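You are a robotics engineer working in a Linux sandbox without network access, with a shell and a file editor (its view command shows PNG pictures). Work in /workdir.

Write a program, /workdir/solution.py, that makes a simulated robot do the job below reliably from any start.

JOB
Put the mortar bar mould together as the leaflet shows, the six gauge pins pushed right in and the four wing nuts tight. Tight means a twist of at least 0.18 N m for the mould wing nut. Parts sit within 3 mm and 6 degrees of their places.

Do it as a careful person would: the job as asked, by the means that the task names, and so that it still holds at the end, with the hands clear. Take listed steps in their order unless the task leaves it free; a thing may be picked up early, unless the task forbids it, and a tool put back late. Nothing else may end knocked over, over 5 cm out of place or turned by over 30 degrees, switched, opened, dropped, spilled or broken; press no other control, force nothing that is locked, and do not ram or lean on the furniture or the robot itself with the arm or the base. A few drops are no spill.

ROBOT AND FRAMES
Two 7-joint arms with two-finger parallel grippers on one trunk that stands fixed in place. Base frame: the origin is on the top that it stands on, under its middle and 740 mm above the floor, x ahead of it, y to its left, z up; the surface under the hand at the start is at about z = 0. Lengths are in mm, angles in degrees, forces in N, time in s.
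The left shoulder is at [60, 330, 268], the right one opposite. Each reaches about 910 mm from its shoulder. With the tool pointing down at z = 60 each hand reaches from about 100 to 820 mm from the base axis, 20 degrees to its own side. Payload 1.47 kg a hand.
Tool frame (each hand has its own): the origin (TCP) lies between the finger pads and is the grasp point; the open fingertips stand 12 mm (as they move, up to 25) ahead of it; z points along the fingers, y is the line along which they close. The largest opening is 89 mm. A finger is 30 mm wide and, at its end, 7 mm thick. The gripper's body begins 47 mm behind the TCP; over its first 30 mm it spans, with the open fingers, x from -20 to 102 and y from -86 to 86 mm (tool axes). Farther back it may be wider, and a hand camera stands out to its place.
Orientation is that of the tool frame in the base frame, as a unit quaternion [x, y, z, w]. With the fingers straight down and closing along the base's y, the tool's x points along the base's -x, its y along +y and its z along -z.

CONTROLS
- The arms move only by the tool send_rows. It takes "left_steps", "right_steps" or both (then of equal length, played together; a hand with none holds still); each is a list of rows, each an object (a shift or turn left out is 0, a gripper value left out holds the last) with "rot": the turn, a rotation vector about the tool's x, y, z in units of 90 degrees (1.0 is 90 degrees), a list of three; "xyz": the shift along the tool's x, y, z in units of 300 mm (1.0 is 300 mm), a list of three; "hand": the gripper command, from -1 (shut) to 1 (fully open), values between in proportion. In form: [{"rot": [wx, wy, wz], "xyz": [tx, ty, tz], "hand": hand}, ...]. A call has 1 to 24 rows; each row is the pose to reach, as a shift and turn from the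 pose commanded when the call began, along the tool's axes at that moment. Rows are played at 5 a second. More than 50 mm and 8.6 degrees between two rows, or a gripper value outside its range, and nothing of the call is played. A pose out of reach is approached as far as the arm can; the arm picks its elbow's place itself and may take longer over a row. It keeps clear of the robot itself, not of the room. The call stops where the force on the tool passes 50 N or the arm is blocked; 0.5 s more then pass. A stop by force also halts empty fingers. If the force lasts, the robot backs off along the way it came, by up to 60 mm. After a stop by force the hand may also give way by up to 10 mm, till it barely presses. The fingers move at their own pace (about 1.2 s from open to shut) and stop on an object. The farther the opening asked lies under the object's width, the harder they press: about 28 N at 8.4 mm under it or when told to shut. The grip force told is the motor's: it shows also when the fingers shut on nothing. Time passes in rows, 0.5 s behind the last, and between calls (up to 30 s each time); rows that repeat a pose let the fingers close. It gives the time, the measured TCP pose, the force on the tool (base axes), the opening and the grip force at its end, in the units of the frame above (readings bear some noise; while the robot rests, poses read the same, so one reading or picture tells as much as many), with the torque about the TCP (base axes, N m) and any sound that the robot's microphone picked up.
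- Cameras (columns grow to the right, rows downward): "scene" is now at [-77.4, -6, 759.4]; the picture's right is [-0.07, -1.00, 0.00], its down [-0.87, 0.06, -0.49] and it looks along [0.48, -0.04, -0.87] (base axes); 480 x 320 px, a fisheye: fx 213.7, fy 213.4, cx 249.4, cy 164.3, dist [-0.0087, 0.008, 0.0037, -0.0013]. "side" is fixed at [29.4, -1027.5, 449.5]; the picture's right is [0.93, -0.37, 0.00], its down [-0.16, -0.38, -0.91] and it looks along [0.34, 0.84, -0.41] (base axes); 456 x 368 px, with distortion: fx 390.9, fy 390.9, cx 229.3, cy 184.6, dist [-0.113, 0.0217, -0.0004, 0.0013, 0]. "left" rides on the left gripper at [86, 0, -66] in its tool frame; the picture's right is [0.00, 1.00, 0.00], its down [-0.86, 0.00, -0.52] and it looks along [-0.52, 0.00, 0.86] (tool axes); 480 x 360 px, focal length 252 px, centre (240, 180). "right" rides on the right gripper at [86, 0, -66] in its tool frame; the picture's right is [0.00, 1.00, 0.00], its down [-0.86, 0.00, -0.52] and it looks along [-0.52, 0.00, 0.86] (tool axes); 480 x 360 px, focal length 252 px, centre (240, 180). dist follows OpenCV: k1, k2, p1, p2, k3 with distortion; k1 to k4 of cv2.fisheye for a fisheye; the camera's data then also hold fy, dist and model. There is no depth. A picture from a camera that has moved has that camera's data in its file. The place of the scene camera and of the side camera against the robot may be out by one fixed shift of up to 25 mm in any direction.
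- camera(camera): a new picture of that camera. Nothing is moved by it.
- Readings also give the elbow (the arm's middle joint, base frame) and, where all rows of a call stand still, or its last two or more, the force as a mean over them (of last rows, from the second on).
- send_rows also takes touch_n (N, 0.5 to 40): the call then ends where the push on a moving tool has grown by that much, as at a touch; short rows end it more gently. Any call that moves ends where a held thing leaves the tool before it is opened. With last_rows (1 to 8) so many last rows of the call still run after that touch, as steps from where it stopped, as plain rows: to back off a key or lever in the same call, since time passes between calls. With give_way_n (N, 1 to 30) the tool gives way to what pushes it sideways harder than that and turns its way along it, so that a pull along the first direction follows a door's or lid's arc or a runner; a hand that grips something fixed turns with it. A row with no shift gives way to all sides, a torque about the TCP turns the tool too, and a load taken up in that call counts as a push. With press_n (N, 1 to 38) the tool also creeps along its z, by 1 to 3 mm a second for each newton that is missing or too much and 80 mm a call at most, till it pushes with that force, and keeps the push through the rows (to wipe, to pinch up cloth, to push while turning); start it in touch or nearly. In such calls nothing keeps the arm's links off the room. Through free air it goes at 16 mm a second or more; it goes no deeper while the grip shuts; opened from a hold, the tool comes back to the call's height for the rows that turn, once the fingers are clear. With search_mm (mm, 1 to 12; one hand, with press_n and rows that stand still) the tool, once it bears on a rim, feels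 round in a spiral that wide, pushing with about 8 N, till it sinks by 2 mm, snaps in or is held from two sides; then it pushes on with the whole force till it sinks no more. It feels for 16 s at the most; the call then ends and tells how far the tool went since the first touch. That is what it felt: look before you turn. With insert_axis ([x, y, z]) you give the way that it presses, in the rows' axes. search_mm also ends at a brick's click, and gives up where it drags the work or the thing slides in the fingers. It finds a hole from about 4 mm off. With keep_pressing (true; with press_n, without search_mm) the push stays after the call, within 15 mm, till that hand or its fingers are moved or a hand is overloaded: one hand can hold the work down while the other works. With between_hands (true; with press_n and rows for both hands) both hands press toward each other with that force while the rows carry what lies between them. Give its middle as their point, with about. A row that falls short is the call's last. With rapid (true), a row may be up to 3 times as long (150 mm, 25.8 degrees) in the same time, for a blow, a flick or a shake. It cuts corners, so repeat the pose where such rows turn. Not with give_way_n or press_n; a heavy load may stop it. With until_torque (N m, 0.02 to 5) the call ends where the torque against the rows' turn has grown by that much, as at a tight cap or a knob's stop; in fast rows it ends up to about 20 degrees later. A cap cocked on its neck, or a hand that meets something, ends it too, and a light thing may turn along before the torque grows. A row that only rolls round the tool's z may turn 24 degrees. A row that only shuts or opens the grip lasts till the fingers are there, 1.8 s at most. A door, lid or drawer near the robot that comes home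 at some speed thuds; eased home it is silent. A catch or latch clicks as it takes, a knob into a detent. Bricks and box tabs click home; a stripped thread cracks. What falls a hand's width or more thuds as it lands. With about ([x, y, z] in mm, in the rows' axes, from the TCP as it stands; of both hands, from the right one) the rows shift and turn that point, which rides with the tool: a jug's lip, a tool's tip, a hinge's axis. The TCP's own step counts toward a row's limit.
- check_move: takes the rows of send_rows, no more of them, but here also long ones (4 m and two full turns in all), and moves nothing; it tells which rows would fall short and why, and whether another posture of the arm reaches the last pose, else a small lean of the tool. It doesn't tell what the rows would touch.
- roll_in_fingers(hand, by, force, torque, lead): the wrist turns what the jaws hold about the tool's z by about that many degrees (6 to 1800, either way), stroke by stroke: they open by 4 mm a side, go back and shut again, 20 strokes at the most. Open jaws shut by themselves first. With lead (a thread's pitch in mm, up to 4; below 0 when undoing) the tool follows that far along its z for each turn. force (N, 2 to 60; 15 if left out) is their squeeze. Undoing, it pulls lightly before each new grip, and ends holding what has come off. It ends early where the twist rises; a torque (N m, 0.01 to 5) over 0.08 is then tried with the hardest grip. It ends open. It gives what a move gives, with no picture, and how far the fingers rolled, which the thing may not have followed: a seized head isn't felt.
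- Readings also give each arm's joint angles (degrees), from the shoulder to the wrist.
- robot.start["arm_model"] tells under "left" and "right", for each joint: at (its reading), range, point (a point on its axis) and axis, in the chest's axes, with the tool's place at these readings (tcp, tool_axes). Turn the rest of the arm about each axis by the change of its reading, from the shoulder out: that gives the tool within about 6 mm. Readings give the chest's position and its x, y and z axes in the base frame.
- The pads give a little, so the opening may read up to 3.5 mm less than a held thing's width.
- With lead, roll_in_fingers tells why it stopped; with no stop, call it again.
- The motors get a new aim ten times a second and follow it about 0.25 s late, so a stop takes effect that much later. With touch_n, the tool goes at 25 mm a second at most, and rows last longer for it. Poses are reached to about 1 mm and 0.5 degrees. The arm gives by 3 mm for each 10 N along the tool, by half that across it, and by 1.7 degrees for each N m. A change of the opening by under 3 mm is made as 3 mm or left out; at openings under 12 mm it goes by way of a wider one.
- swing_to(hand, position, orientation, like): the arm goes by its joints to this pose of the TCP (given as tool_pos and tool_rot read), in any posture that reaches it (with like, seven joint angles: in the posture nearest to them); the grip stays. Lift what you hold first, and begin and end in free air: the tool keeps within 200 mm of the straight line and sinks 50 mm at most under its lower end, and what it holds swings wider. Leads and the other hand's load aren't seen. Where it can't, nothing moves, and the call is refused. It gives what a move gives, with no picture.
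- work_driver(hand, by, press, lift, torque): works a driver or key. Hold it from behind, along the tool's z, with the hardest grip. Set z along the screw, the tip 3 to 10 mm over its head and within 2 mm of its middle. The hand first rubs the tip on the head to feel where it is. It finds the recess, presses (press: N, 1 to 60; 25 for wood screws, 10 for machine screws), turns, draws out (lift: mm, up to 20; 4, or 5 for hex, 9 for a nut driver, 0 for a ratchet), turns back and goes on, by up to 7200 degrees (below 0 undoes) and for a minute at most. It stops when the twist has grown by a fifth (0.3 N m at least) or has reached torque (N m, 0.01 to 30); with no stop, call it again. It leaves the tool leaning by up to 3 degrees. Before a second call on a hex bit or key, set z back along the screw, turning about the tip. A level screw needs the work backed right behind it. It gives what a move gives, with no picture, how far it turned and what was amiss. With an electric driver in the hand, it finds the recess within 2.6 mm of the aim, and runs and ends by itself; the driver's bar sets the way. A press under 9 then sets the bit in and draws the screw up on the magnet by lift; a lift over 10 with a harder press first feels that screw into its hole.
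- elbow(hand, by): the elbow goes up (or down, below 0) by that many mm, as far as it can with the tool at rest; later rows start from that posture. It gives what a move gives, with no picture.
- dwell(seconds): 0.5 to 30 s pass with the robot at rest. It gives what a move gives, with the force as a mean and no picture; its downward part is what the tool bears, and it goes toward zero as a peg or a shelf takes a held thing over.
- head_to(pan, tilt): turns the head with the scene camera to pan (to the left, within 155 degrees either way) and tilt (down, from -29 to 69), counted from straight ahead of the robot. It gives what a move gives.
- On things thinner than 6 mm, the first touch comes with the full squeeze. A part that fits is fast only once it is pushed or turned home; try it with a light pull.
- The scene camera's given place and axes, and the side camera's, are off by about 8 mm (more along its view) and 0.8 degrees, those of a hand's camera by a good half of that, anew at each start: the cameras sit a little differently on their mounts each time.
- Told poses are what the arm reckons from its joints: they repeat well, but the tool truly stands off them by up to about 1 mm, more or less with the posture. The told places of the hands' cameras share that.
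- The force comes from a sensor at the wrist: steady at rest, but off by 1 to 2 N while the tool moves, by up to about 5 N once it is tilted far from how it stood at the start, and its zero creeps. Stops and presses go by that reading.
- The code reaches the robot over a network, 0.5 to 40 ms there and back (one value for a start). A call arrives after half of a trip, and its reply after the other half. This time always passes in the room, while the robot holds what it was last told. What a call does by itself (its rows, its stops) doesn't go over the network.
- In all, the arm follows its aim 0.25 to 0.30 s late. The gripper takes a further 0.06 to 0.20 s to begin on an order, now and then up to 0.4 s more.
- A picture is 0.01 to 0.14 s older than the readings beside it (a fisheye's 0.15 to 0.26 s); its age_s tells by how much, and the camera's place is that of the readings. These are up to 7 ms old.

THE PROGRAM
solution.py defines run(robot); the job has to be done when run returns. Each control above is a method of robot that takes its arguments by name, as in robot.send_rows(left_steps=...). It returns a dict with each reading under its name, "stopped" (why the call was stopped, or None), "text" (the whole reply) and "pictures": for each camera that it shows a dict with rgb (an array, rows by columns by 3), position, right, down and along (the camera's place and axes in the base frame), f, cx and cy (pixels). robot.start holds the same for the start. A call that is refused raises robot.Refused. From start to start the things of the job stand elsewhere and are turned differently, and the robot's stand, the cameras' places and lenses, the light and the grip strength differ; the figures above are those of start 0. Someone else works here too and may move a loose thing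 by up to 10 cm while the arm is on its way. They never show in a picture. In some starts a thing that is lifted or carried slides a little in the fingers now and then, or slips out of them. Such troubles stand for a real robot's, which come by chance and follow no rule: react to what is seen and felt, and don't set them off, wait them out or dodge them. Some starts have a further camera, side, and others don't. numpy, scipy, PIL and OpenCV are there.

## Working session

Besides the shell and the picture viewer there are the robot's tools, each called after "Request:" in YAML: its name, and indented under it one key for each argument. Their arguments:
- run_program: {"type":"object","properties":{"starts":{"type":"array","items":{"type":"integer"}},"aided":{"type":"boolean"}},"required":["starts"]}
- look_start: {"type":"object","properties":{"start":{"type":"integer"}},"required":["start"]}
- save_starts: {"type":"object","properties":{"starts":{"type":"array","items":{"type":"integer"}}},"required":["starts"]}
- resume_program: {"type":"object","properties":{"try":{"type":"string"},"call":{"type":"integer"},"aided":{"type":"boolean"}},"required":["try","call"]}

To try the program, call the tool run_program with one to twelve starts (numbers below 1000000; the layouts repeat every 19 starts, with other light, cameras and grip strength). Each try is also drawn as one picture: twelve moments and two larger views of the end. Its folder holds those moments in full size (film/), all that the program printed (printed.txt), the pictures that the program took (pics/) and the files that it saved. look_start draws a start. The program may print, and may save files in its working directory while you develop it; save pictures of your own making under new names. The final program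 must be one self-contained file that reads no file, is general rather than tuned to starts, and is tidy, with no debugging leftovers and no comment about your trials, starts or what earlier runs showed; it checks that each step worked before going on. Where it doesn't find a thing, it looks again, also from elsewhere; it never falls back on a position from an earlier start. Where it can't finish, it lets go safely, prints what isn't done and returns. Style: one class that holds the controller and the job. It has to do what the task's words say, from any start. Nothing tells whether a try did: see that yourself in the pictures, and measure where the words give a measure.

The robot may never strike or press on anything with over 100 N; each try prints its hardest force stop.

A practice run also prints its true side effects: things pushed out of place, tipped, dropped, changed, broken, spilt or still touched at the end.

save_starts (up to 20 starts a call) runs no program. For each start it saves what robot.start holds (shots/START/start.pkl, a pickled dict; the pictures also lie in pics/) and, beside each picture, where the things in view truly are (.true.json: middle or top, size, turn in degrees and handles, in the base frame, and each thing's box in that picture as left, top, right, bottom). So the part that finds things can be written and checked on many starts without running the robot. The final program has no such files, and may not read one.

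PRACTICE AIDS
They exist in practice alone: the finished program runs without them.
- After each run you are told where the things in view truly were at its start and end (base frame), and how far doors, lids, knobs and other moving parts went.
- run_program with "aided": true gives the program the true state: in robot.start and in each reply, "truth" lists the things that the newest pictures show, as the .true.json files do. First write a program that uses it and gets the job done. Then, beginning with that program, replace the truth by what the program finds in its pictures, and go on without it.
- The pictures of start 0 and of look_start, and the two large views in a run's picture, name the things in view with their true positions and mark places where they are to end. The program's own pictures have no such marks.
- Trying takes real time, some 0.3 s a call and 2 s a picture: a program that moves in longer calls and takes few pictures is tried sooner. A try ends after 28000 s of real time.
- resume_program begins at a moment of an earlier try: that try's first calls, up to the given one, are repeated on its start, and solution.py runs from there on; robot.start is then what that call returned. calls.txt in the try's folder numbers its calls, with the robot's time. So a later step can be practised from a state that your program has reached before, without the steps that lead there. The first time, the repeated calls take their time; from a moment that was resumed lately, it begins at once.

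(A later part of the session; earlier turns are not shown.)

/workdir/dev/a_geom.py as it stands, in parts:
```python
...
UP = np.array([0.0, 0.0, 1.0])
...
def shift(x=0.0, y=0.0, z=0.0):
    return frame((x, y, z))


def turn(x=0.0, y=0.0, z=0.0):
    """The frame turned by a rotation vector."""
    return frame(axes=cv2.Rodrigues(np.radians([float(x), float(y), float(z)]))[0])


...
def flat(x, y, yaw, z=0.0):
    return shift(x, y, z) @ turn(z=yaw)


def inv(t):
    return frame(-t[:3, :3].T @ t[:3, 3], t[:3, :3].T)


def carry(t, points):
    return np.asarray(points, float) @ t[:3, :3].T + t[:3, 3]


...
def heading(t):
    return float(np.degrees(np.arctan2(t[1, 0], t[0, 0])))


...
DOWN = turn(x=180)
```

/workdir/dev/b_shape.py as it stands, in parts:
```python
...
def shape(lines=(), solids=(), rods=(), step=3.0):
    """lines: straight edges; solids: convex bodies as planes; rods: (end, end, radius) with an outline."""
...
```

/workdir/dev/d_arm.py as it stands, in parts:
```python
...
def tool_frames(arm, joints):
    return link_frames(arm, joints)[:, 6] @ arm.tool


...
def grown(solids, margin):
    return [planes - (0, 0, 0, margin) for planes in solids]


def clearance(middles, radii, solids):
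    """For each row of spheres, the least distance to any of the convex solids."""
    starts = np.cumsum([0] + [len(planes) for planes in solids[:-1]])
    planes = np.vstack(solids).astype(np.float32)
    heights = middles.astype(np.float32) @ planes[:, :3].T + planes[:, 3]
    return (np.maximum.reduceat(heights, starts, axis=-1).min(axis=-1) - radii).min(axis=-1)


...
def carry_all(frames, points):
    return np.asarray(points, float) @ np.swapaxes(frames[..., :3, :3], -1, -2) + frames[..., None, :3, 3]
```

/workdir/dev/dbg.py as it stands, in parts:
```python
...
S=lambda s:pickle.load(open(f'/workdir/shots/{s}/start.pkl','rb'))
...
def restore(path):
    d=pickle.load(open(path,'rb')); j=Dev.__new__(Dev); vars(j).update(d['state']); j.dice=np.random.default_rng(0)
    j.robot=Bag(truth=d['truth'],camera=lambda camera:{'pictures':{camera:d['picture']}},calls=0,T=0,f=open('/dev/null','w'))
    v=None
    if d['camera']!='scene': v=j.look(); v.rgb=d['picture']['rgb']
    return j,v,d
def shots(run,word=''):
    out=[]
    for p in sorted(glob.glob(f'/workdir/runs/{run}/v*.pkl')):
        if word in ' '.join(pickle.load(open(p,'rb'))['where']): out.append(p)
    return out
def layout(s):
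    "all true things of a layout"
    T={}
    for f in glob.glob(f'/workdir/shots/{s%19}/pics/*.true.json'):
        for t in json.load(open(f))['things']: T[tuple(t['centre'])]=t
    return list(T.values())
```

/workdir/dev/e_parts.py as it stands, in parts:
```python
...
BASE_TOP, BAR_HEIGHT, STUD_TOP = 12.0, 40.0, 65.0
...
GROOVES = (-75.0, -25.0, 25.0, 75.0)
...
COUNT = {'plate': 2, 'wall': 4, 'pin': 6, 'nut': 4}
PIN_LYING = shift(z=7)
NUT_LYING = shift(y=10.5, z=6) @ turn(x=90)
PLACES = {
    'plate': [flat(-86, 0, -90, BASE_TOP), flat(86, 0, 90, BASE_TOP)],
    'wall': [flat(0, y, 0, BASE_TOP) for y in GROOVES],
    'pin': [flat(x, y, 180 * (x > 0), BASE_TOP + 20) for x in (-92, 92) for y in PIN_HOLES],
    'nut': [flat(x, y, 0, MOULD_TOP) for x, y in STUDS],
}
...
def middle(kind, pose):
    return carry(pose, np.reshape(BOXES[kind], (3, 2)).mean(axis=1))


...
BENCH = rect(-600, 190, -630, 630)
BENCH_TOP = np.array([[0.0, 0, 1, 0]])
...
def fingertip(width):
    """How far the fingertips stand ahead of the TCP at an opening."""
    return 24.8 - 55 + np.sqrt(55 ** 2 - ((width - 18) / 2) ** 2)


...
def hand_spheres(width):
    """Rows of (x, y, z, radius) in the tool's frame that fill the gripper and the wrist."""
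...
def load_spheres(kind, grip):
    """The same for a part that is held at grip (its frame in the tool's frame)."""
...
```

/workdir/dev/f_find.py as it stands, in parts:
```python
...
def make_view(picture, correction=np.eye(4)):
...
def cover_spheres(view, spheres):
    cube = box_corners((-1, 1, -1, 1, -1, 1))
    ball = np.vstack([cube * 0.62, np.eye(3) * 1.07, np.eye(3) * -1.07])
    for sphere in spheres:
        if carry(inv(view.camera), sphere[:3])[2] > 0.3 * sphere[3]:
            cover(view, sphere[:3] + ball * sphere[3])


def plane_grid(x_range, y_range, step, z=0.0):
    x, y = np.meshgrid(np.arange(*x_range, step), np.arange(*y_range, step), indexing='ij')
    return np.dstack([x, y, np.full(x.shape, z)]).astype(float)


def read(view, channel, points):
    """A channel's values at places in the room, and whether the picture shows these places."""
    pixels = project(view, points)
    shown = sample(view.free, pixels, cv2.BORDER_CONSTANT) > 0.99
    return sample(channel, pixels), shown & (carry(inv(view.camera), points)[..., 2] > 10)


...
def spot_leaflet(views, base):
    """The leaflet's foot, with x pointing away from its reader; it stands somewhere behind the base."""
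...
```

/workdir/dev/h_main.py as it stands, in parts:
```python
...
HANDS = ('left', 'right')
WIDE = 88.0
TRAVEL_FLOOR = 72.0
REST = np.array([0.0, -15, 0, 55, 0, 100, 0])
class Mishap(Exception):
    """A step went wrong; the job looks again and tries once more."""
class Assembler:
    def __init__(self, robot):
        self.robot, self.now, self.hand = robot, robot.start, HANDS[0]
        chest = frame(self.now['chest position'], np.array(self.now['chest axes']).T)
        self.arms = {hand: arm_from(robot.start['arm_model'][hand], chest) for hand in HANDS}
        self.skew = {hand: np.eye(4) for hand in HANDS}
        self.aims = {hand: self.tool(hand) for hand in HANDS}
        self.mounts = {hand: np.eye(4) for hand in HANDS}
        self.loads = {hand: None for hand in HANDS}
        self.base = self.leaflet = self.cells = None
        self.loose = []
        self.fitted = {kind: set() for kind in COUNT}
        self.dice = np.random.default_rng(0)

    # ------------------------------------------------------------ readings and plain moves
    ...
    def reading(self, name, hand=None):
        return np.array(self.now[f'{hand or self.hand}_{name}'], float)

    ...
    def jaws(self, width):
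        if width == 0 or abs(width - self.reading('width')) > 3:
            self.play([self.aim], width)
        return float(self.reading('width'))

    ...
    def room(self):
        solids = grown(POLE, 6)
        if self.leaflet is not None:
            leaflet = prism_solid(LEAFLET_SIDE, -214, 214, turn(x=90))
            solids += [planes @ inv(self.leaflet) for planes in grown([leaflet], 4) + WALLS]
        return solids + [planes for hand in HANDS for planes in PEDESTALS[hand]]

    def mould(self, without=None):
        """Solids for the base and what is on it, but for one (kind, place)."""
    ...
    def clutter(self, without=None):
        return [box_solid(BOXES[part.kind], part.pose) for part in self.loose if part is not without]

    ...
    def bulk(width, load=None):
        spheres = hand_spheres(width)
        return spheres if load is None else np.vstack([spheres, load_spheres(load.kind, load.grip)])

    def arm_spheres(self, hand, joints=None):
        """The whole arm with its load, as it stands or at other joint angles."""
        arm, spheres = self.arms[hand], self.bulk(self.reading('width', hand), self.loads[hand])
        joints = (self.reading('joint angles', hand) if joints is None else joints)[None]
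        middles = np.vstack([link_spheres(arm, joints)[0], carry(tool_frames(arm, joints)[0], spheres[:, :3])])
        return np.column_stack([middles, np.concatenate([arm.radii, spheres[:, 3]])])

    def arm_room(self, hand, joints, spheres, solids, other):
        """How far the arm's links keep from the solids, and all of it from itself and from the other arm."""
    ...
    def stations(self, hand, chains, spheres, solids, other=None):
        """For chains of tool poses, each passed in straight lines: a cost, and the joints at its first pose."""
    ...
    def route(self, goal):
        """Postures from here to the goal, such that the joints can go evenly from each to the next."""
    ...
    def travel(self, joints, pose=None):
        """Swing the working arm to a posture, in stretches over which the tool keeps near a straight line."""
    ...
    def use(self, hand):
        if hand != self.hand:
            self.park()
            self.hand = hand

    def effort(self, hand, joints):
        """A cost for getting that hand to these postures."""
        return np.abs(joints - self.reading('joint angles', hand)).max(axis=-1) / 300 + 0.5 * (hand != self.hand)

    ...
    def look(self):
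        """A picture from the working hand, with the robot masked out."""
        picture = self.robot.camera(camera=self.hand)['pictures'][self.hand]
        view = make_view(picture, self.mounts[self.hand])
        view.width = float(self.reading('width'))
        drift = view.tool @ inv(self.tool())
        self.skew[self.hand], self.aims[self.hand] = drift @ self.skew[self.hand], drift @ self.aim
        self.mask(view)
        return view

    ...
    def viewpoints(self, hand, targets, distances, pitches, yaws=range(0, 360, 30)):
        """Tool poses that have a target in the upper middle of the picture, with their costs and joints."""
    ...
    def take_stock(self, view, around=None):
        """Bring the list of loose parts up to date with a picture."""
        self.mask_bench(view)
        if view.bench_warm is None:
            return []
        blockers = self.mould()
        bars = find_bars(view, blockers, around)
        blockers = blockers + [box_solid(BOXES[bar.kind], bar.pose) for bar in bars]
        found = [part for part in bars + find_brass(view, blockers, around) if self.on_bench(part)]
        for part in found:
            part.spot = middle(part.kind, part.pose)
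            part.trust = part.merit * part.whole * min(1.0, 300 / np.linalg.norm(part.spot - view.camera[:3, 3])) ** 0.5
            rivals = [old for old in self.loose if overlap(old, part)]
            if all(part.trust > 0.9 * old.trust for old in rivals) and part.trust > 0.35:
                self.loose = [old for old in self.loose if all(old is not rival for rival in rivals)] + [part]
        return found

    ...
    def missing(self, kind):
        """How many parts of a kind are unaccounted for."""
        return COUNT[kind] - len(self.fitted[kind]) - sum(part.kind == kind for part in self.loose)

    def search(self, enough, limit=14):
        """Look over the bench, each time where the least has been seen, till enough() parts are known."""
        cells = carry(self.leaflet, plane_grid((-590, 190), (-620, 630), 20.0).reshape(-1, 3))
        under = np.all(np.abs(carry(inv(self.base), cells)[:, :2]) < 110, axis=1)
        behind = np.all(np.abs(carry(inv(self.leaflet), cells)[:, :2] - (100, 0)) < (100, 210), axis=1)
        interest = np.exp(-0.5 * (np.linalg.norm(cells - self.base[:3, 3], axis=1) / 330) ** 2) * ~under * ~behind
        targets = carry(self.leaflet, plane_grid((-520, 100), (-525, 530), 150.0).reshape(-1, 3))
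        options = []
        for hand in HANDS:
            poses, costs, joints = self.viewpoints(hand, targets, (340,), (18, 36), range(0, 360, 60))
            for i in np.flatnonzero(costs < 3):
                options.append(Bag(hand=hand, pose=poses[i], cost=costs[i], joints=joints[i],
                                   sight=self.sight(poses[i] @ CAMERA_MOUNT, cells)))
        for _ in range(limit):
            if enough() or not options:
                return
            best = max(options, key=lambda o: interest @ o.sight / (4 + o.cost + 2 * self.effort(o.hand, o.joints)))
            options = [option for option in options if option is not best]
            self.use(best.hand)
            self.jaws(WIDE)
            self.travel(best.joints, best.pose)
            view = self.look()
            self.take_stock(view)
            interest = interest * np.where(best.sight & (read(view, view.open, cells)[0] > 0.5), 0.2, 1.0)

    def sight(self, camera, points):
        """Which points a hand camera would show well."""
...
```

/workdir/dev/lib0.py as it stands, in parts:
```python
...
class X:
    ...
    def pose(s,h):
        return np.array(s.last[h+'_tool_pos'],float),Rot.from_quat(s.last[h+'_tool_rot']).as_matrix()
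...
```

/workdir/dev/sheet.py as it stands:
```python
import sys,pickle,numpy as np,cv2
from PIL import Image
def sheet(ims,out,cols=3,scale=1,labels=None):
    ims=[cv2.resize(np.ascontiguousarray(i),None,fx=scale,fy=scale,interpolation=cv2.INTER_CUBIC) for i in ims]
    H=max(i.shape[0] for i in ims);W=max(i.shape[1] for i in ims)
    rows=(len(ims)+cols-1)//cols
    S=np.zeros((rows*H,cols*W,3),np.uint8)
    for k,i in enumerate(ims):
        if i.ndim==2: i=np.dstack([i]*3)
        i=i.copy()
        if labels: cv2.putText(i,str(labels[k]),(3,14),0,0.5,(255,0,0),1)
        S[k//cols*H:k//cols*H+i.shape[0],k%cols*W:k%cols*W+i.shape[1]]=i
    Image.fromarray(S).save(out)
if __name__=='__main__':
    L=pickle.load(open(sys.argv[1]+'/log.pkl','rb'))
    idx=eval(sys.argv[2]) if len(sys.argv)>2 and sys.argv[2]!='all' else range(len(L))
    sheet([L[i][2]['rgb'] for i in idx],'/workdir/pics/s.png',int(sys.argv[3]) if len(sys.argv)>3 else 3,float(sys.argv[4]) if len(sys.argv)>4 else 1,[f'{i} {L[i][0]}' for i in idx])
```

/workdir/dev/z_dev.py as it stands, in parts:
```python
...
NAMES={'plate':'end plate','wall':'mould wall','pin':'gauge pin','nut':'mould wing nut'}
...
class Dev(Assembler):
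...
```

View /workdir/start0/pics/000_scene.png

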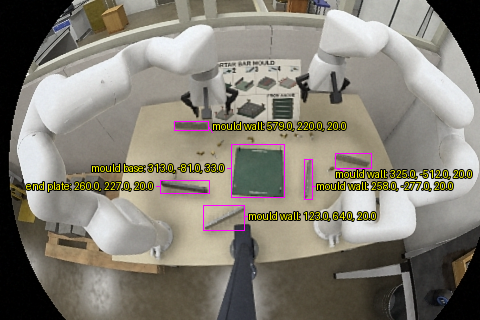

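```bash
cd /workdir/dev; tail -8 ../runs/009_start5/trace.txt | cut -c1-220; python3 - <<'E'
from dbg import *
j,v,d=restore(shots('009_start5')[-1])
for h in HANDS: print(j.arms[h].limits.T, j.reading('joint angles',h))
arm=j.arms[j.hand]; start=j.reading('joint angles'); spheres=j.bulk(j.reading('width'))
solids=j.room()+grown([BENCH_TOP],TRAVEL_FLOOR); other=j.arm_spheres(HANDS[j.hand=='left'])
goal=np.append(REST[:6],54)
for s in np.linspace(0,1,8):
    q=(start+s*(goal-start))[None]
    print(round(s,2),[round(float(clearance(carry_all(tool_frames(arm,q),spheres[:,:3]),spheres[:,3],[x])[0])) for x in solids],j.arm_room(j.hand,q,spheres,solids,other))
print(j.leaflet[:3,3],heading(j.leaflet))
for s in range(19): print(s,[(t['centre'],t['yaw']) for t in layout(s) if 'leaf' in t['name']],set(t['name'] for t in layout(s))-set(NAMES.values())-{'mould base'})
E
```

```text
44 swing_to left 0 {} t 62.5 [608.9, 193.6, 251.7] F [0.1, 0.2, 0.0] T [-0.03, -0.01, 0.02] w 88.0 0.1 q [19, 31, 0, 70, -12, 93, 140]  
45 camera left v013 ['_run_code', 'run', 'search']
46 swing_to left 0 {} t 65.4 [372.0, 1.2, 291.9] F [-0.3, 0.1, -0.1] T [-0.01, -0.05, 0.0] w 88.0 0.1 q [49, 0, 5, 106, -15, 81, 118]  
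47 swing_to left 0 {} t 67.0 [128.1, 13.8, 251.2] F [0.0, 0.1, 0.2] T [-0.02, 0.01, 0.0] w 88.0 0.1 q [86, -31, 3, 143, -18, 68, 95]  
48 camera left v014 ['_run_code', 'run', 'search']
49 swing_to left 0 {} t 69.2 [473.2, 70.8, 282.7] F [-0.5, 0.2, 0.0] T [-0.04, -0.08, -0.03] w 88.0 0.1 q [38, -3, 0, 114, -17, 64, 75]  
50 swing_to left 0 {} t 71.7 [677.5, 508.9, 250.7] F [-0.2, -0.1, -0.9] T [0.06, -0.05, 0.01] w 88.0 0.0 q [-11, 24, -1, 86, -15, 59, 54]  
51 camera left v015 ['_run_code', 'run', 'search']
[[-175. -116. -175.   -3. -175.  -95. -175.]
 [ 175.  118.  175.  181.  175.  178.  175.]] [-11.2  24.   -1.1  85.8 -14.8  58.7  54.2]
[[-175. -116. -175.   -3. -175.  -95. -175.]
 [ 175.  118.  175.  181.  175.  178.  175.]] [  1.1 -14.7  -0.7  54.7  -0.3 100.1  90.1]
0.0 [662, 503, 750, 253, 309, 1052, 489, 474, 531, 846, 832, 707, 162] [86.36]
0.14 [636, 489, 755, 277, 299, 1025, 463, 469, 517, 821, 807, 688, 243] [89.87]
0.29 [598, 469, 739, 312, 296, 987, 424, 462, 507, 791, 776, 668, 321] [92.49]
0.43 [568, 449, 709, 353, 301, 941, 413, 467, 477, 755, 740, 649, 396] [94.19]
0.57 [549, 448, 667, 398, 314, 888, 393, 525, 492, 717, 716, 640, 465] [94.96]
0.71 [542, 477, 614, 447, 337, 829, 386, 587, 549, 676, 687, 621, 527] [94.77]
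0.86 [565, 531, 552, 499, 368, 766, 438, 641, 603, 635, 698, 646, 581] [93.65]
1.0 [609, 575, 483, 553, 408, 700, 482, 685, 647, 614, 685, 649, 625] [91.59]
[479.99  16.99   1.1 ] -45.03407707389128
0 [] set()
1 [] set()
2 [] set()
3 [] set()
4 [] set()
5 [] set()
6 [] set()
7 [] set()
8 [] set()
9 [] set()
10 [] set()
11 [] set()
12 [([522.0, -70.0, 133.0], -137.0)] {'mould leaflet'}
13 [] set()
14 [] set()
15 [] set()
16 [] set()
17 [] set()
18 [] set()
```

```bash
cd /workdir/dev; tail -22 ../runs/009_start5/printed.txt | cut -c1-200; python3 - <<'E'
from dbg import *
j,v,d=restore(shots('009_start5')[-1])
print({k:j.missing(k) for k in COUNT})
targets = carry(j.leaflet, plane_grid((-520, 100), (-525, 530), 150.0).reshape(-1, 3))
for hand in HANDS:
    if hand=='right': j.now['left_joint angles']=REST
    j.hand=hand
    t=time.time(); poses,costs,joints=j.viewpoints(hand,targets,(340,),(18,36),range(0,360,60)); print(len(poses),time.time()-t)
    bad=0;n=0
    for i in np.flatnonzero(costs<3)[::3]:
        n+=1
        try: r=j.route(joints[i])
        except Mishap: bad+=1; print(hand,'fail',joints[i],poses[i][:3,3])
    print(hand,n,bad,time.time()-t)
E
```

```text
[8 t=9.0 real=12] bearings [295.79 243.18] [507.94  31.07] -44.0
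[20 t=24.2 real=29] cal right [-0.32 -3.9  -9.85] [ 0.47  0.11 -0.24] [-0.24  0.71 -0.3   0.39  0.09 -0.05] 0.96 [287.54 238.76  -0.21] 19.012492757765784 (array([287., 239.,  33.]), -161.0, 0)
[33 t=43.4 real=49] cal left [ 2.64  3.47 -5.43] [-0.09  0.08 -0.24] [-0.03 -0.18  0.08 -0.09  0.01 -0.02] 0.97 [286.81 239.19  -0.41] 18.99570962547294 (array([287., 239.,  33.]), -161.0, 0)
[36 t=47.1 real=54] leaflet 0.76 [-1.61  0.43 -0.03  1.1 ] 0.78 [479.99  16.99   1.1 ] -45.03407707389128
Traceback (most recent call last):
  File "solution.py", line 1341, in run
    j.search(lambda: all(j.missing(k)<=0 for k in COUNT)); j.say('missing',{k:j.missing(k) for k in COUNT},spy.n)
    ~~~~~~~~^^^^^^^^^^^^^^^^^^^^^^^^^^^^^^^^^^^^^^^^^^^^^
  File "solution.py", line 1287, in search
    self.travel(best.joints, best.pose)
    ~~~~~~~~~~~^^^^^^^^^^^^^^^^^^^^^^^^
  File "solution.py", line 1067, in travel
    pending = self.route(joints)
  File "solution.py", line 1062, in route
    raise Mishap('no free way for the arm')
<run_path>.Mishap: no free way for the arm
{'plate': 1, 'wall': 0, 'pin': 0, 'nut': 0}
480 0.588198184967041
left fail [143.78  12.29   0.    96.59 -10.55  85.88 145.91] [-296.87   13.9   251.37]
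left fail [147.06 -16.11   0.   128.32  -9.74  83.14 149.54] [-190.74  119.9   251.37]
left fail [129.32 -39.96  22.   147.08  -4.31  69.74  88.12] [-171.78  152.75  251.37]
left 90 3 5.696610689163208
480 0.30902838706970215
right fail [122.78  16.76  22.    91.84 -16.49  87.75 147.6 ] [-296.87   13.9   251.37]
right 32 1 5.375224828720093
```

```bash
cd /workdir/dev; cat > g_holds.py <<'E'


# ---------------------------------------------------------------- ways to take hold of the parts

def hold(rest, point, yaw, pitch, pad, width, opening, cost, final=True):
    """A grip (the part's frame in the tool's frame) that puts a spot of the pads on a point of the resting part."""
    tool = shift(*point) @ turn(z=yaw) @ DOWN @ turn(y=pitch) @ shift(-pad[0], 0, -pad[1])
    return Bag(grip=inv(tool) @ rest, width=width, opening=opening, cost=cost, final=final)


def low_pad(pitch, depth, width):
    """The spot (x, z) well inside a pitched pad that lies depth above the pad's lowest corner."""
    sin, cos = abs(np.sin(np.radians(pitch))), np.cos(np.radians(pitch))
    inward = min(depth / (1.6 * sin + 0.25 * cos), 15.0)
    return np.sign(pitch or -1) * (inward - 15), fingertip(width) - (depth - inward * sin) / cos


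def bar_holds(width):
    return [hold(np.eye(4), (0, 0, 26), yaw, pitch, (0, 13), width, opening, abs(pitch) / 30 + extra)
            for yaw in (0, 180) for pitch in (0, 15, 30, 45) for opening, extra in ((36, 0), (24, 1))]


HOLDS = {
    'plate': bar_holds(12),
    'wall': bar_holds(10),
    'pin': [hold(PIN_LYING, (-17.5, 0, 7), yaw, 0, (0, 19.6), 16, opening, cost + extra)
            for yaw, cost in ((180, 0), (0, 0.7)) for opening, extra in ((32, 0), (24, 1))]
    + [hold(PIN_LYING, (-8, 0, 7), yaw, pitch, low_pad(pitch, 6, 16), 16, 30, 1 + abs(pitch) / 30, False)
       for yaw in (0, 180) for pitch in (0, 20, 40)],
    'nut': [hold(np.eye(4), (0, 0, 6), yaw, pitch, low_pad(pitch, 4.5, 12) if pitch else (0, 22), 12, 30, pitch / 20)
            for yaw in (0, 180) for pitch in (0, 20, 40)],
    'lying nut': [hold(NUT_LYING, (0, -4, 6), yaw, pitch, low_pad(pitch, 5.2, 36), 36, 50, cost)
                  for yaw, pitch, cost in ((-90, 0, 0), (-90, -12, 0.2), (-90, -24, 0.5), (-90, -35, 0.9),
                                           (90, 25, 2), (90, 35, 2), (90, 45, 2))],
}
RESTS = {'plate': np.eye(4), 'wall': np.eye(4), 'pin': PIN_LYING, 'nut': np.eye(4), 'lying nut': NUT_LYING}
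SPINS = {'plate': (0,), 'wall': (0, 180), 'pin': (0,), 'nut': range(0, 360, 15)}
HOVER = shift(z=100)
THREAD_START = 6.0
PIN_OUT = shift(x=-28)


def stance(part):
    return 'lying nut' if part.kind == 'nut' and abs(part.pose[2, 2]) < 0.5 else part.kind


def approach(kind, seat, grip):
    """The tool's poses on the way that brings a held part from above to its seat."""
    if kind == 'pin':
        return [HOVER @ seat @ PIN_OUT @ inv(grip), seat @ PIN_OUT @ inv(grip), seat @ inv(grip)]
    return descent(shift(z=THREAD_START * (kind == 'nut')) @ seat @ inv(grip))


def descent(tool):
    return [HOVER @ tool, shift(z=45) @ tool, tool]
E
python3 - <<'E'
import re
s=open('/workdir/dev/h_main.py').read()
s=s.replace("""        self.fitted = {kind: set() for kind in COUNT}
""","""        self.fitted = {kind: set() for kind in COUNT}
        self.plates, self.tight = list(PLACES['plate']), set()
""")
s=s.replace("""        self.skew[self.hand], self.aims[self.hand] = drift @ self.skew[self.hand], drift @ self.aim
""","""        self.skew[self.hand], self.aims[self.hand] = drift @ self.skew[self.hand], view.tool
""")
s=s.replace("""            self.use(best.hand)
            self.jaws(WIDE)
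            self.travel(best.joints, best.pose)
            view = self.look()
""","""            try:
                self.use(best.hand)
                self.jaws(WIDE)
                self.travel(best.joints, best.pose)
            except Mishap:
                continue
            view = self.look()
""")
open('/workdir/dev/h_main.py','w').write(s)
E
cat > i_plan.py <<'E'

    # ------------------------------------------------------------ choosing what to take, and how

    def seat(self, kind, i):
        """Where a part belongs, going by the base and the end plates as they were last seen."""
        if kind == 'wall':
            a, b = (carry(self.plates[k], (sign * GROOVES[i], 3, 0)) for k, sign in ((0, -1), (1, 1)))
            return self.base @ flat(*(a + b)[:2] / 2, np.degrees(np.arctan2(b[1] - a[1], b[0] - a[0])), BASE_TOP)
        if kind == 'pin':
            return self.base @ self.plates[i // 3] @ inv(PLACES['plate'][i // 3]) @ PLACES[kind][i]
        return self.base @ PLACES[kind][i]

    def rate_holds(self, hand, holds, chains, solids):
        """stations() for a list of chains for each hold; both results are indexed by hold and chain."""
        chains = np.array(chains)
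        costs, joints = np.zeros(chains.shape[:2]), np.zeros(chains.shape[:2] + (7,))
        for opening in {option.opening for option in holds}:
            same = np.array([option.opening == opening for option in holds])
            cost, start = self.stations(hand, np.concatenate(chains[same]), hand_spheres(opening), solids)
            costs[same], joints[same] = cost.reshape(same.sum(), -1), start.reshape(same.sum(), -1, 7)
        return costs, joints

    def takes(self, hand, holds, poses, solids):
        """What it costs to pick up or set down a part at these poses."""
        chains = [[descent(pose @ inv(option.grip)) for pose in poses] for option in holds]
        return self.rate_holds(hand, holds, chains, solids)

    def puts(self, hand, kind, holds):
        """The free seats as (place, spin), and what it costs to bring a part to them."""
        seats, costs, joints = [], [], []
        for i in set(range(COUNT[kind])) - self.fitted[kind]:
            chains = [[approach(kind, self.seat(kind, i) @ turn(z=spin), option.grip) for spin in SPINS[kind]]
                      for option in holds]
            cost, start = self.rate_holds(hand, holds, chains, self.mould((kind, i)) + self.clutter())
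            seats += [(i, spin) for spin in SPINS[kind]]
            costs.append(np.where([[option.final] for option in holds], cost, np.inf))
            joints.append(start)
        return seats, np.hstack(costs), np.hstack(joints)

    def plan(self, kind):
        """The cheapest pick of a loose part; one that can go straight to a seat comes before any other."""
        picks, onward = [], {}
        for hand, part in itertools.product(HANDS, [part for part in self.loose if part.kind == kind]):
            holds = HOLDS[stance(part)]
            costs, joints = self.takes(hand, holds, [part.pose], self.mould() + self.clutter(part))
            if np.isfinite(costs).any() and (hand, stance(part)) not in onward:
                onward[hand, stance(part)] = self.puts(hand, kind, holds)[1].min(axis=1)
            for k in np.flatnonzero(np.isfinite(costs[:, 0])):
                cost = costs[k, 0] + holds[k].cost + self.effort(hand, joints[k, 0]) + 2 * (1 - part.trust)
                cost += min(onward[hand, stance(part)][k], 20) + 3 * part.misses + self.dice.uniform(0, part.misses)
                picks.append(Bag(hand=hand, part=part, hold=holds[k], joints=joints[k, 0], cost=cost))
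        return min(picks, key=lambda pick: pick.cost, default=None)

    def free_spots(self, radius):
        """Spots on the bench with that much room round them, the handiest first."""
        spots = plane_grid((120, 560), (-480, 481), 40.0).reshape(-1, 3)
        inside = carry(inv(self.leaflet), spots)[:, :2]
        spots = spots[np.all((inside > BENCH[0] + radius + 40) & (inside < BENCH[2] - radius - 40), axis=1)]
        solids = self.room() + self.mould() + self.clutter()
        space = clearance(spots[:, None] + 8 * UP, np.zeros(1), solids) - radius
        spots, space = spots[space > 5], space[space > 5]
        return spots[np.argsort(np.linalg.norm(spots - (300, 0, 0), axis=1) - 3 * np.minimum(space, 50))]

    def plan_relay(self):
        """A free spot to set the load down, from where one of the hands can take it to a seat."""
        load, solids = self.load, self.mould() + self.clutter()
        holds = HOLDS[load.stance]
        onward = {hand: self.puts(hand, load.kind, holds)[1].min(axis=1) + [option.cost for option in holds]
                  for hand in HANDS}
        leads = []
        for spot in self.free_spots(45)[:40]:
            poses = [flat(spot[0], spot[1], yaw) @ RESTS[load.stance] for yaw in range(0, 360, 20)]
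            costs, joints = (a[0] for a in self.takes(self.hand, [load], poses, solids))
            body = load_spheres(load.kind, np.eye(4))
            costs[clearance(carry_all(np.array(poses), body[:, :3]), body[:, 3], solids + self.room()) < 20] = np.inf
            if np.isfinite(costs).any():
                costs += np.min([(self.takes(hand, holds, poses, solids)[0] + onward[hand][:, None]).min(axis=0)
                                 for hand in HANDS], axis=0).clip(max=20)
                best = costs.argmin()
                leads.append(Bag(pose=poses[best], joints=joints[best], cost=costs[best]))
            if sum(lead.cost < 20 for lead in leads) >= 4:
                break
        if not leads:
            raise Mishap(f'no free spot for the {load.kind}')
        return min(leads, key=lambda lead: lead.cost)
E
python3 - <<'E'
s=open('/workdir/dev/h_main.py').read()
s=s.replace("""            part.spot = middle(part.kind, part.pose)
""","""            part.spot, part.misses = middle(part.kind, part.pose), 0
""")
open('/workdir/dev/h_main.py','w').write(s)
E
cat > t3.py <<'E'
"offline: leaflet poses and truth layouts"
from dbg import *
out={}
for s in range(19):
    st=S(s); j=Dev(Bag(start=st))
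    v=make_view(st['pictures']['scene'])
    for h in HANDS: cover_spheres(v,j.arm_spheres(h)+(0,0,0,10))
    b=[t for t in layout(s) if t['name']=='mould base'][0]; base=flat(*b['centre'][:2],b['yaw'])
    L=spot_leaflet([v],base); out[s]=L.pose; print(s,round(L.match,2),L.pose[:2,3],heading(L.pose))
pickle.dump(out,open('leaflets.pkl','wb'))
E
python3 t3.py
```

```text
Traceback (most recent call last):
  File "/workdir/dev/t3.py", line 2, in <module>
    from dbg import *
  File "/workdir/dev/dbg.py", line 4, in <module>
    for f in sorted(glob.glob('/workdir/dev/[a-i]_*.py'))+['/workdir/dev/z_dev.py']: exec(compile(open(f).read(),f,'exec'))
                                                                                          ~~~~~~~^^^^^^^^^^^^^^^^^^^^^^^^^
  File "/workdir/dev/i_plan.py", line 4
    def seat(self, kind, i):
IndentationError: unexpected indent
```

```bash
cd /workdir/dev; python3 - <<'E'
s=open('dbg.py').read()
s=s.replace("for f in sorted(glob.glob('/workdir/dev/[a-i]_*.py'))+['/workdir/dev/z_dev.py']: exec(compile(open(f).read(),f,'exec'))",
"open('/tmp/all.py','w').write(''.join(open(f).read() for f in sorted(glob.glob('/workdir/dev/[a-i]_*.py'))+['/workdir/dev/z_dev.py']))\nexec(compile(open('/tmp/all.py').read(),'/tmp/all.py','exec'))")
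open('dbg.py','w').write(s)
E
python3 t3.py
```

```text
0 0.74 [559.09 -75.85] 7.669990358915303e-16
1 0.67 [455.04 225.97] 90.5
2 0.7 [502.57 -86.46] -1.0000000000000007
3 0.67 [596.14  17.83] -1.9999999999999996
4 0.67 [567.18 -64.53] 0.5000000000000006
5 0.72 [512.17  34.58] -45.0
6 0.72 [576.25 240.18] -1.4999999999999998
7 0.73 [582. -24.] -2.000000000000001
8 0.77 [528.49 -27.72] -0.9999999999999998
9 0.69 [ 457.43 -225.66] -90.5
10 0.75 [576. 187.] -1.0
11 0.7 [541.52  18.38] 47.5
12 0.72 [474.45  13.06] -48.49999999999999
13 0.72 [541.57  11.57] -4.695908567884021e-16
14 0.75 [580.43 -57.51] -1.4999999999999998
15 0.69 [533.58 -15.7 ] 47.0
16 0.68 [517.14 -27.02] 48.00000000000001
17 0.77 [519.58 -52.94] -0.4999999999999994
18 0.74 [604.74  22.55] 0.4999999999999997
```

```bash
cd /workdir/dev; cat > t4.py <<'E'
"offline: plan the whole job on true layouts"
from dbg import *
LF=pickle.load(open('leaflets.pkl','rb'))
KIND={v:k for k,v in NAMES.items()}
def setup(s):
    j=Dev(Bag(start=dict(S(s)))); j.leaflet=LF[s]
    for t in layout(s):
        c=flat(*t['centre'][:2],t['yaw'])
        if t['name']=='mould base': j.base=c
        elif t['name'] in KIND:
            k=KIND[t['name']]; p={'plate':c@turn(z=90),'wall':c,'pin':c@shift(-4,0,7),'nut':c@NUT_LYING if t['tilt']>45 else c}[k]
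            j.loose.append(Bag(kind=k,pose=p,trust=1,misses=0))
    for h in HANDS: j.now[h+'_joint angles']=REST; j.now[h+'_width']=40
    return j
def go(j,q):
    try: r=len(j.route(q))
    except Mishap: r='NOROUTE'
    j.now[j.hand+'_joint angles']=q; return r
for s in map(int,sys.argv[1:]):
    j=setup(s); T=time.time(); out=[]
    if j.missing('nut')>0: j.loose.append(Bag(kind='nut',pose=flat(*j.free_spots(60)[0][:2],40)@NUT_LYING,trust=1,misses=0))
    for kind in COUNT:
        for _ in range(12):
            if len(j.fitted[kind])==COUNT[kind]: break
            p=j.plan(kind)
            if p is None: out.append(f'NOPICK {kind} {[q.pose[:2,3] for q in j.loose if q.kind==kind]}'); break
            if p.hand!=j.hand: go(j,REST); j.hand=p.hand
            r=go(j,p.joints); j.loose=[q for q in j.loose if q is not p.part]
            L=j.loads[j.hand]=Bag(**vars(p.hold),kind=kind,stance=stance(p.part))
            seats,c,q=j.puts(j.hand,kind,[L]); k=[h is p.hold for h in HOLDS[L.stance]].index(True)
            if np.isfinite(c.min()):
                b=c[0].argmin(); r2=go(j,q[0,b]); j.fitted[kind].add(seats[b][0]); out.append(f'{L.stance[:2]}{p.hand[0].upper()}{k}({p.cost:.0f},{c.min():.0f})'+('' if r==r2==1 else f'[{r},{r2}]'))
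            else:
                try: e=j.plan_relay()
                except Mishap as m: out.append(str(m)); j.loads[j.hand]=None; break
                r2=go(j,e.joints); j.loose.append(Bag(kind=kind,pose=e.pose,trust=1,misses=0)); out.append(f'RELAY-{L.stance[:2]}{p.hand[0].upper()}{k}({p.cost:.0f},{e.cost:.0f})'+('' if r==r2==1 else f'[{r},{r2}]'))
            j.loads[j.hand]=None
    print(s,f'{time.time()-T:.0f}s',*out,flush=True)
E
(OMP_NUM_THREADS=1 timeout 550 python3 t4.py 0 1 2 3 4 5 6 7 8 9 > /tmp/a.txt 2>&1 &  sleep 1; OMP_NUM_THREADS=1 timeout 550 python3 t4.py 10 11 12 13 14 15 16 17 18 > /tmp/b.txt 2>&1; wait); cat /tmp/a.txt /tmp/b.txt
```

```text
0 23s plR0(1,0) plR10(3,0) waL0(1,0) waL0(0,0)[2,1] waR8(1,0) waR10(3,1)[1,2] piR0(1,1) piR0(1,1) piR0(1,1) piR0(2,2) piL0(3,1) RELAY-piL8(22,1) piL0(1,1) nuL0(0,0) lyL2(1,0)[1,2] lyL0(3,2)[2,2] NOPICK nut [array([484.89, -71.92])]
1 28s plL0(0,0)[2,1] plL2(3,2) waL0(0,0) waR10(1,0)[1,2] waR14(4,1) NOPICK wall [array([93., 41.])] piR0(1,1) piR0(2,1) piR0(3,1) piR2(3,1) RELAY-piL8(22,2)[2,1] piR2(3,1) RELAY-piL9(24,2)[2,2] piR2(3,1) lyR0(1,0)[1,2] nuL0(1,0)[2,1] lyR3(2,0) NOPICK nut [array([324.18, 176.5 ])]
2 24s plL8(0,0) plR2(1,0) waR0(1,0)[2,2] waR0(2,0) waL2(2,0)[2,2] waL12(4,1)[2,2] piL0(2,1) piL0(1,1) piR0(2,1) piR0(2,2) piL0(2,1) RELAY-piR9(26,1) piL0(2,1) nuL0(1,0) lyL1(1,0)[1,2] NOPICK nut [array([476.41,  77.13]), array([ 466.82, -189.5 ])]
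3 22s plL8(0,0) plR8(1,0) waR2(1,0) waL0(1,0) waL10(1,0) RELAY-waL6(24,0)[1,2] waL0(0,0)[2,1] piL0(1,1) piL0(1,1) piL0(1,1) piL0(2,1) piR0(2,1) piR0(2,1) lyR0(1,0)[1,2] lyL1(1,0)[1,2] lyL0(2,1)[2,2] lyR0(3,2)[1,2]
4 16s plL8(0,0) plR2(2,0)[2,2] waR8(0,0)[1,2] waR8(0,0) waL0(1,0) waL10(3,1)[1,2] piL0(1,1) piL0(2,1) piL0(2,1) piR0(2,1) piR0(2,1) piR0(2,1) nuR3(0,0) lyR0(1,1)[1,2] NOPICK nut [array([529.76,  76.01]), array([ 544.67, -155.1 ])]
5 245s plL8(1,0) plR0(1,0)[2,1] waR8(1,0)[2,2] waL8(1,1) waL2(1,0)[1,2] waL12(5,2)[2,NOROUTE] piL0(2,1) piL0(1,1) piL0(2,1) RELAY-piL0(21,1) piR0(2,1)[2,1] RELAY-piL8(23,20)[1,2] RELAY-piL0(20,20) RELAY-piL0(20,20) RELAY-piL0(20,20) RELAY-piL0(20,20) RELAY-piL0(20,20) RELAY-piL0(20,20) lyL0(1,1)[2,2] lyR3(2,0)[2,2] lyR3(1,0)[2,2] lyL0(4,2)[1,2]
6 16s plL0(1,0) plR12(2,0)[2,2] waR8(0,0) waR8(0,0) waL8(1,0)[1,2] waL8(0,0) piL0(1,1) piL0(1,1) piL0(1,1) piL0(2,1) piL0(2,2) piL0(3,3) nuL3(0,0) nuL3(1,0) nuL3(1,0) lyL0(1,1)[1,2]
7 32s plL8(0,0) plL0(1,0) waR8(1,0) waR0(0,0) waR2(3,1) waR2(6,2)[1,2] piR0(2,1) piR0(1,1) piR0(2,1) piL0(2,1) RELAY-piR9(23,1)[1,2] piR0(1,1)[2,1] RELAY-piR5(23,1)[1,2] piL0(2,1) lyL1(1,0)[1,2] lyR1(1,0)[1,2] lyR0(2,1)[2,2] NOPICK nut [array([ 526., -117.])]
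8 15s plR8(1,0)[1,2] plR8(1,0) waR0(0,0) waR0(0,0) waL8(1,0) waR4(5,1) piR0(2,1)[2,1] piR0(1,1) piR0(2,1) piL0(2,1) piL0(2,1) RELAY-piL8(22,1) piL0(2,1) lyL3(1,0) lyL3(2,0)[2,2] lyL4(5,1)[2,1] NOPICK nut [array([497.51, 212.37])]
9 15s plL0(0,0) plL8(0,0) waR0(1,0)[2,1] waL12(2,0)[1,2] waL14(5,1)[2,1] NOPICK wall [array([100., -16.])] piL0(1,1) piR0(2,1)[2,1] piR0(2,1) piR2(2,1) piL0(3,1)[2,1] NOPICK pin [] lyL1(1,0)[1,2] nuR3(2,0)[2,1] lyL2(3,1) RELAY-lyR4(25,2)[2,2] lyR2(2,1)
10 450s plR0(1,0) RELAY-plL10(23,1) plR8(2,1) waR8(0,0) waL2(2,1) waR10(3,0) waL2(4,2) piL0(2,1) piL0(1,1) piL0(2,1) RELAY-piL0(21,20) RELAY-piL0(20,20) RELAY-piL0(20,20) RELAY-piL0(20,20) RELAY-piL0(20,20) RELAY-piL0(20,20) RELAY-piL0(20,20) RELAY-piL0(20,20) RELAY-piL0(20,20) nuL0(0,0) nuL0(1,0) lyL1(1,1)[1,2] lyL0(2,2)[2,2]
11 12s plR8(2,0) plL9(3,0)[2,1] waL0(0,0) waR8(1,0) waR0(0,0) waR8(1,0) piR0(1,1) piR0(1,1) piR0(2,1) piR0(2,1) NOPICK pin [array([112.93, -25.76])] nuR0(0,0) lyR0(1,1)[1,2] lyR0(1,1)[2,2] lyR0(2,2)[2,2]
12 12s plR0(1,0)[2,1] plL2(3,1) waL0(0,0) waL0(1,0) waR0(2,0)[NOROUTE,NOROUTE] waL10(3,1)[1,2] piL0(2,1) piL0(1,1) piL0(2,1) piL0(3,3) NOPICK pin [] nuL3(0,0) lyL0(1,0)[1,2] lyL0(1,0)[2,2] lyL4(6,1)[2,2]
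13 13s plL8(0,0) plR0(1,0) waR8(0,0) waL0(2,0) waL10(2,0) waL4(4,1) piL0(1,1) piL0(1,1) piL0(2,1) piR0(2,1) piR0(1,1) piR0(2,1) nuR3(0,0) lyL2(2,0)[1,2] lyR0(2,1)[1,2] NOPICK nut [array([514.89, 189.92])]
14 13s plL8(0,0) plR0(1,0) waR8(0,0) waL0(1,0) waL0(0,0) waR4(5,1) piR0(1,1) piR0(1,1) piR2(2,1) piR2(2,1) piR0(3,1) RELAY-piR5(23,1)[1,2] piL0(2,1) lyL0(0,0)[1,2] lyR0(1,0)[1,2] lyL0(3,2)[1,2] NOPICK nut [array([483.6 , 102.02])]
15 12s plL0(0,0)[2,1] plR8(1,0) waR0(0,0) waR0(1,0) waR12(4,0)[1,2] NOPICK wall [array([58., 59.])] piR0(1,1) piR0(1,1) piR0(1,1) piR0(1,1) piR0(2,1) piR0(2,2) nuR3(0,0) lyR0(1,1)[1,2] lyR0(2,1)[2,2] lyL3(2,1)[2,1]
16 11s plR0(1,0) plR8(1,0) waR8(0,0) waR0(0,0) waL8(2,0)[2,1] NOPICK wall [array([77., 71.])] piR0(2,1) piR0(1,1) piR0(1,1) piR0(2,1) piR0(1,1) piR0(2,1) nuR3(0,0) lyL3(2,0) NOPICK nut [array([403.,  62.]), array([588.04, -87.93])]
17 18s plL0(0,0) plL8(1,1) waR0(1,0) waR8(1,0) waR10(1,1) waR4(5,1)[1,2] piL0(2,1) piR0(3,1) piR2(3,1)[1,2] piR2(3,1) piR2(3,1) RELAY-piL6(23,1)[2,2] piL0(2,1)[2,1] nuL0(0,0) lyL1(1,0)[1,2] lyR1(1,0)[1,2] NOPICK nut [array([464.56, 122.9 ])]
```

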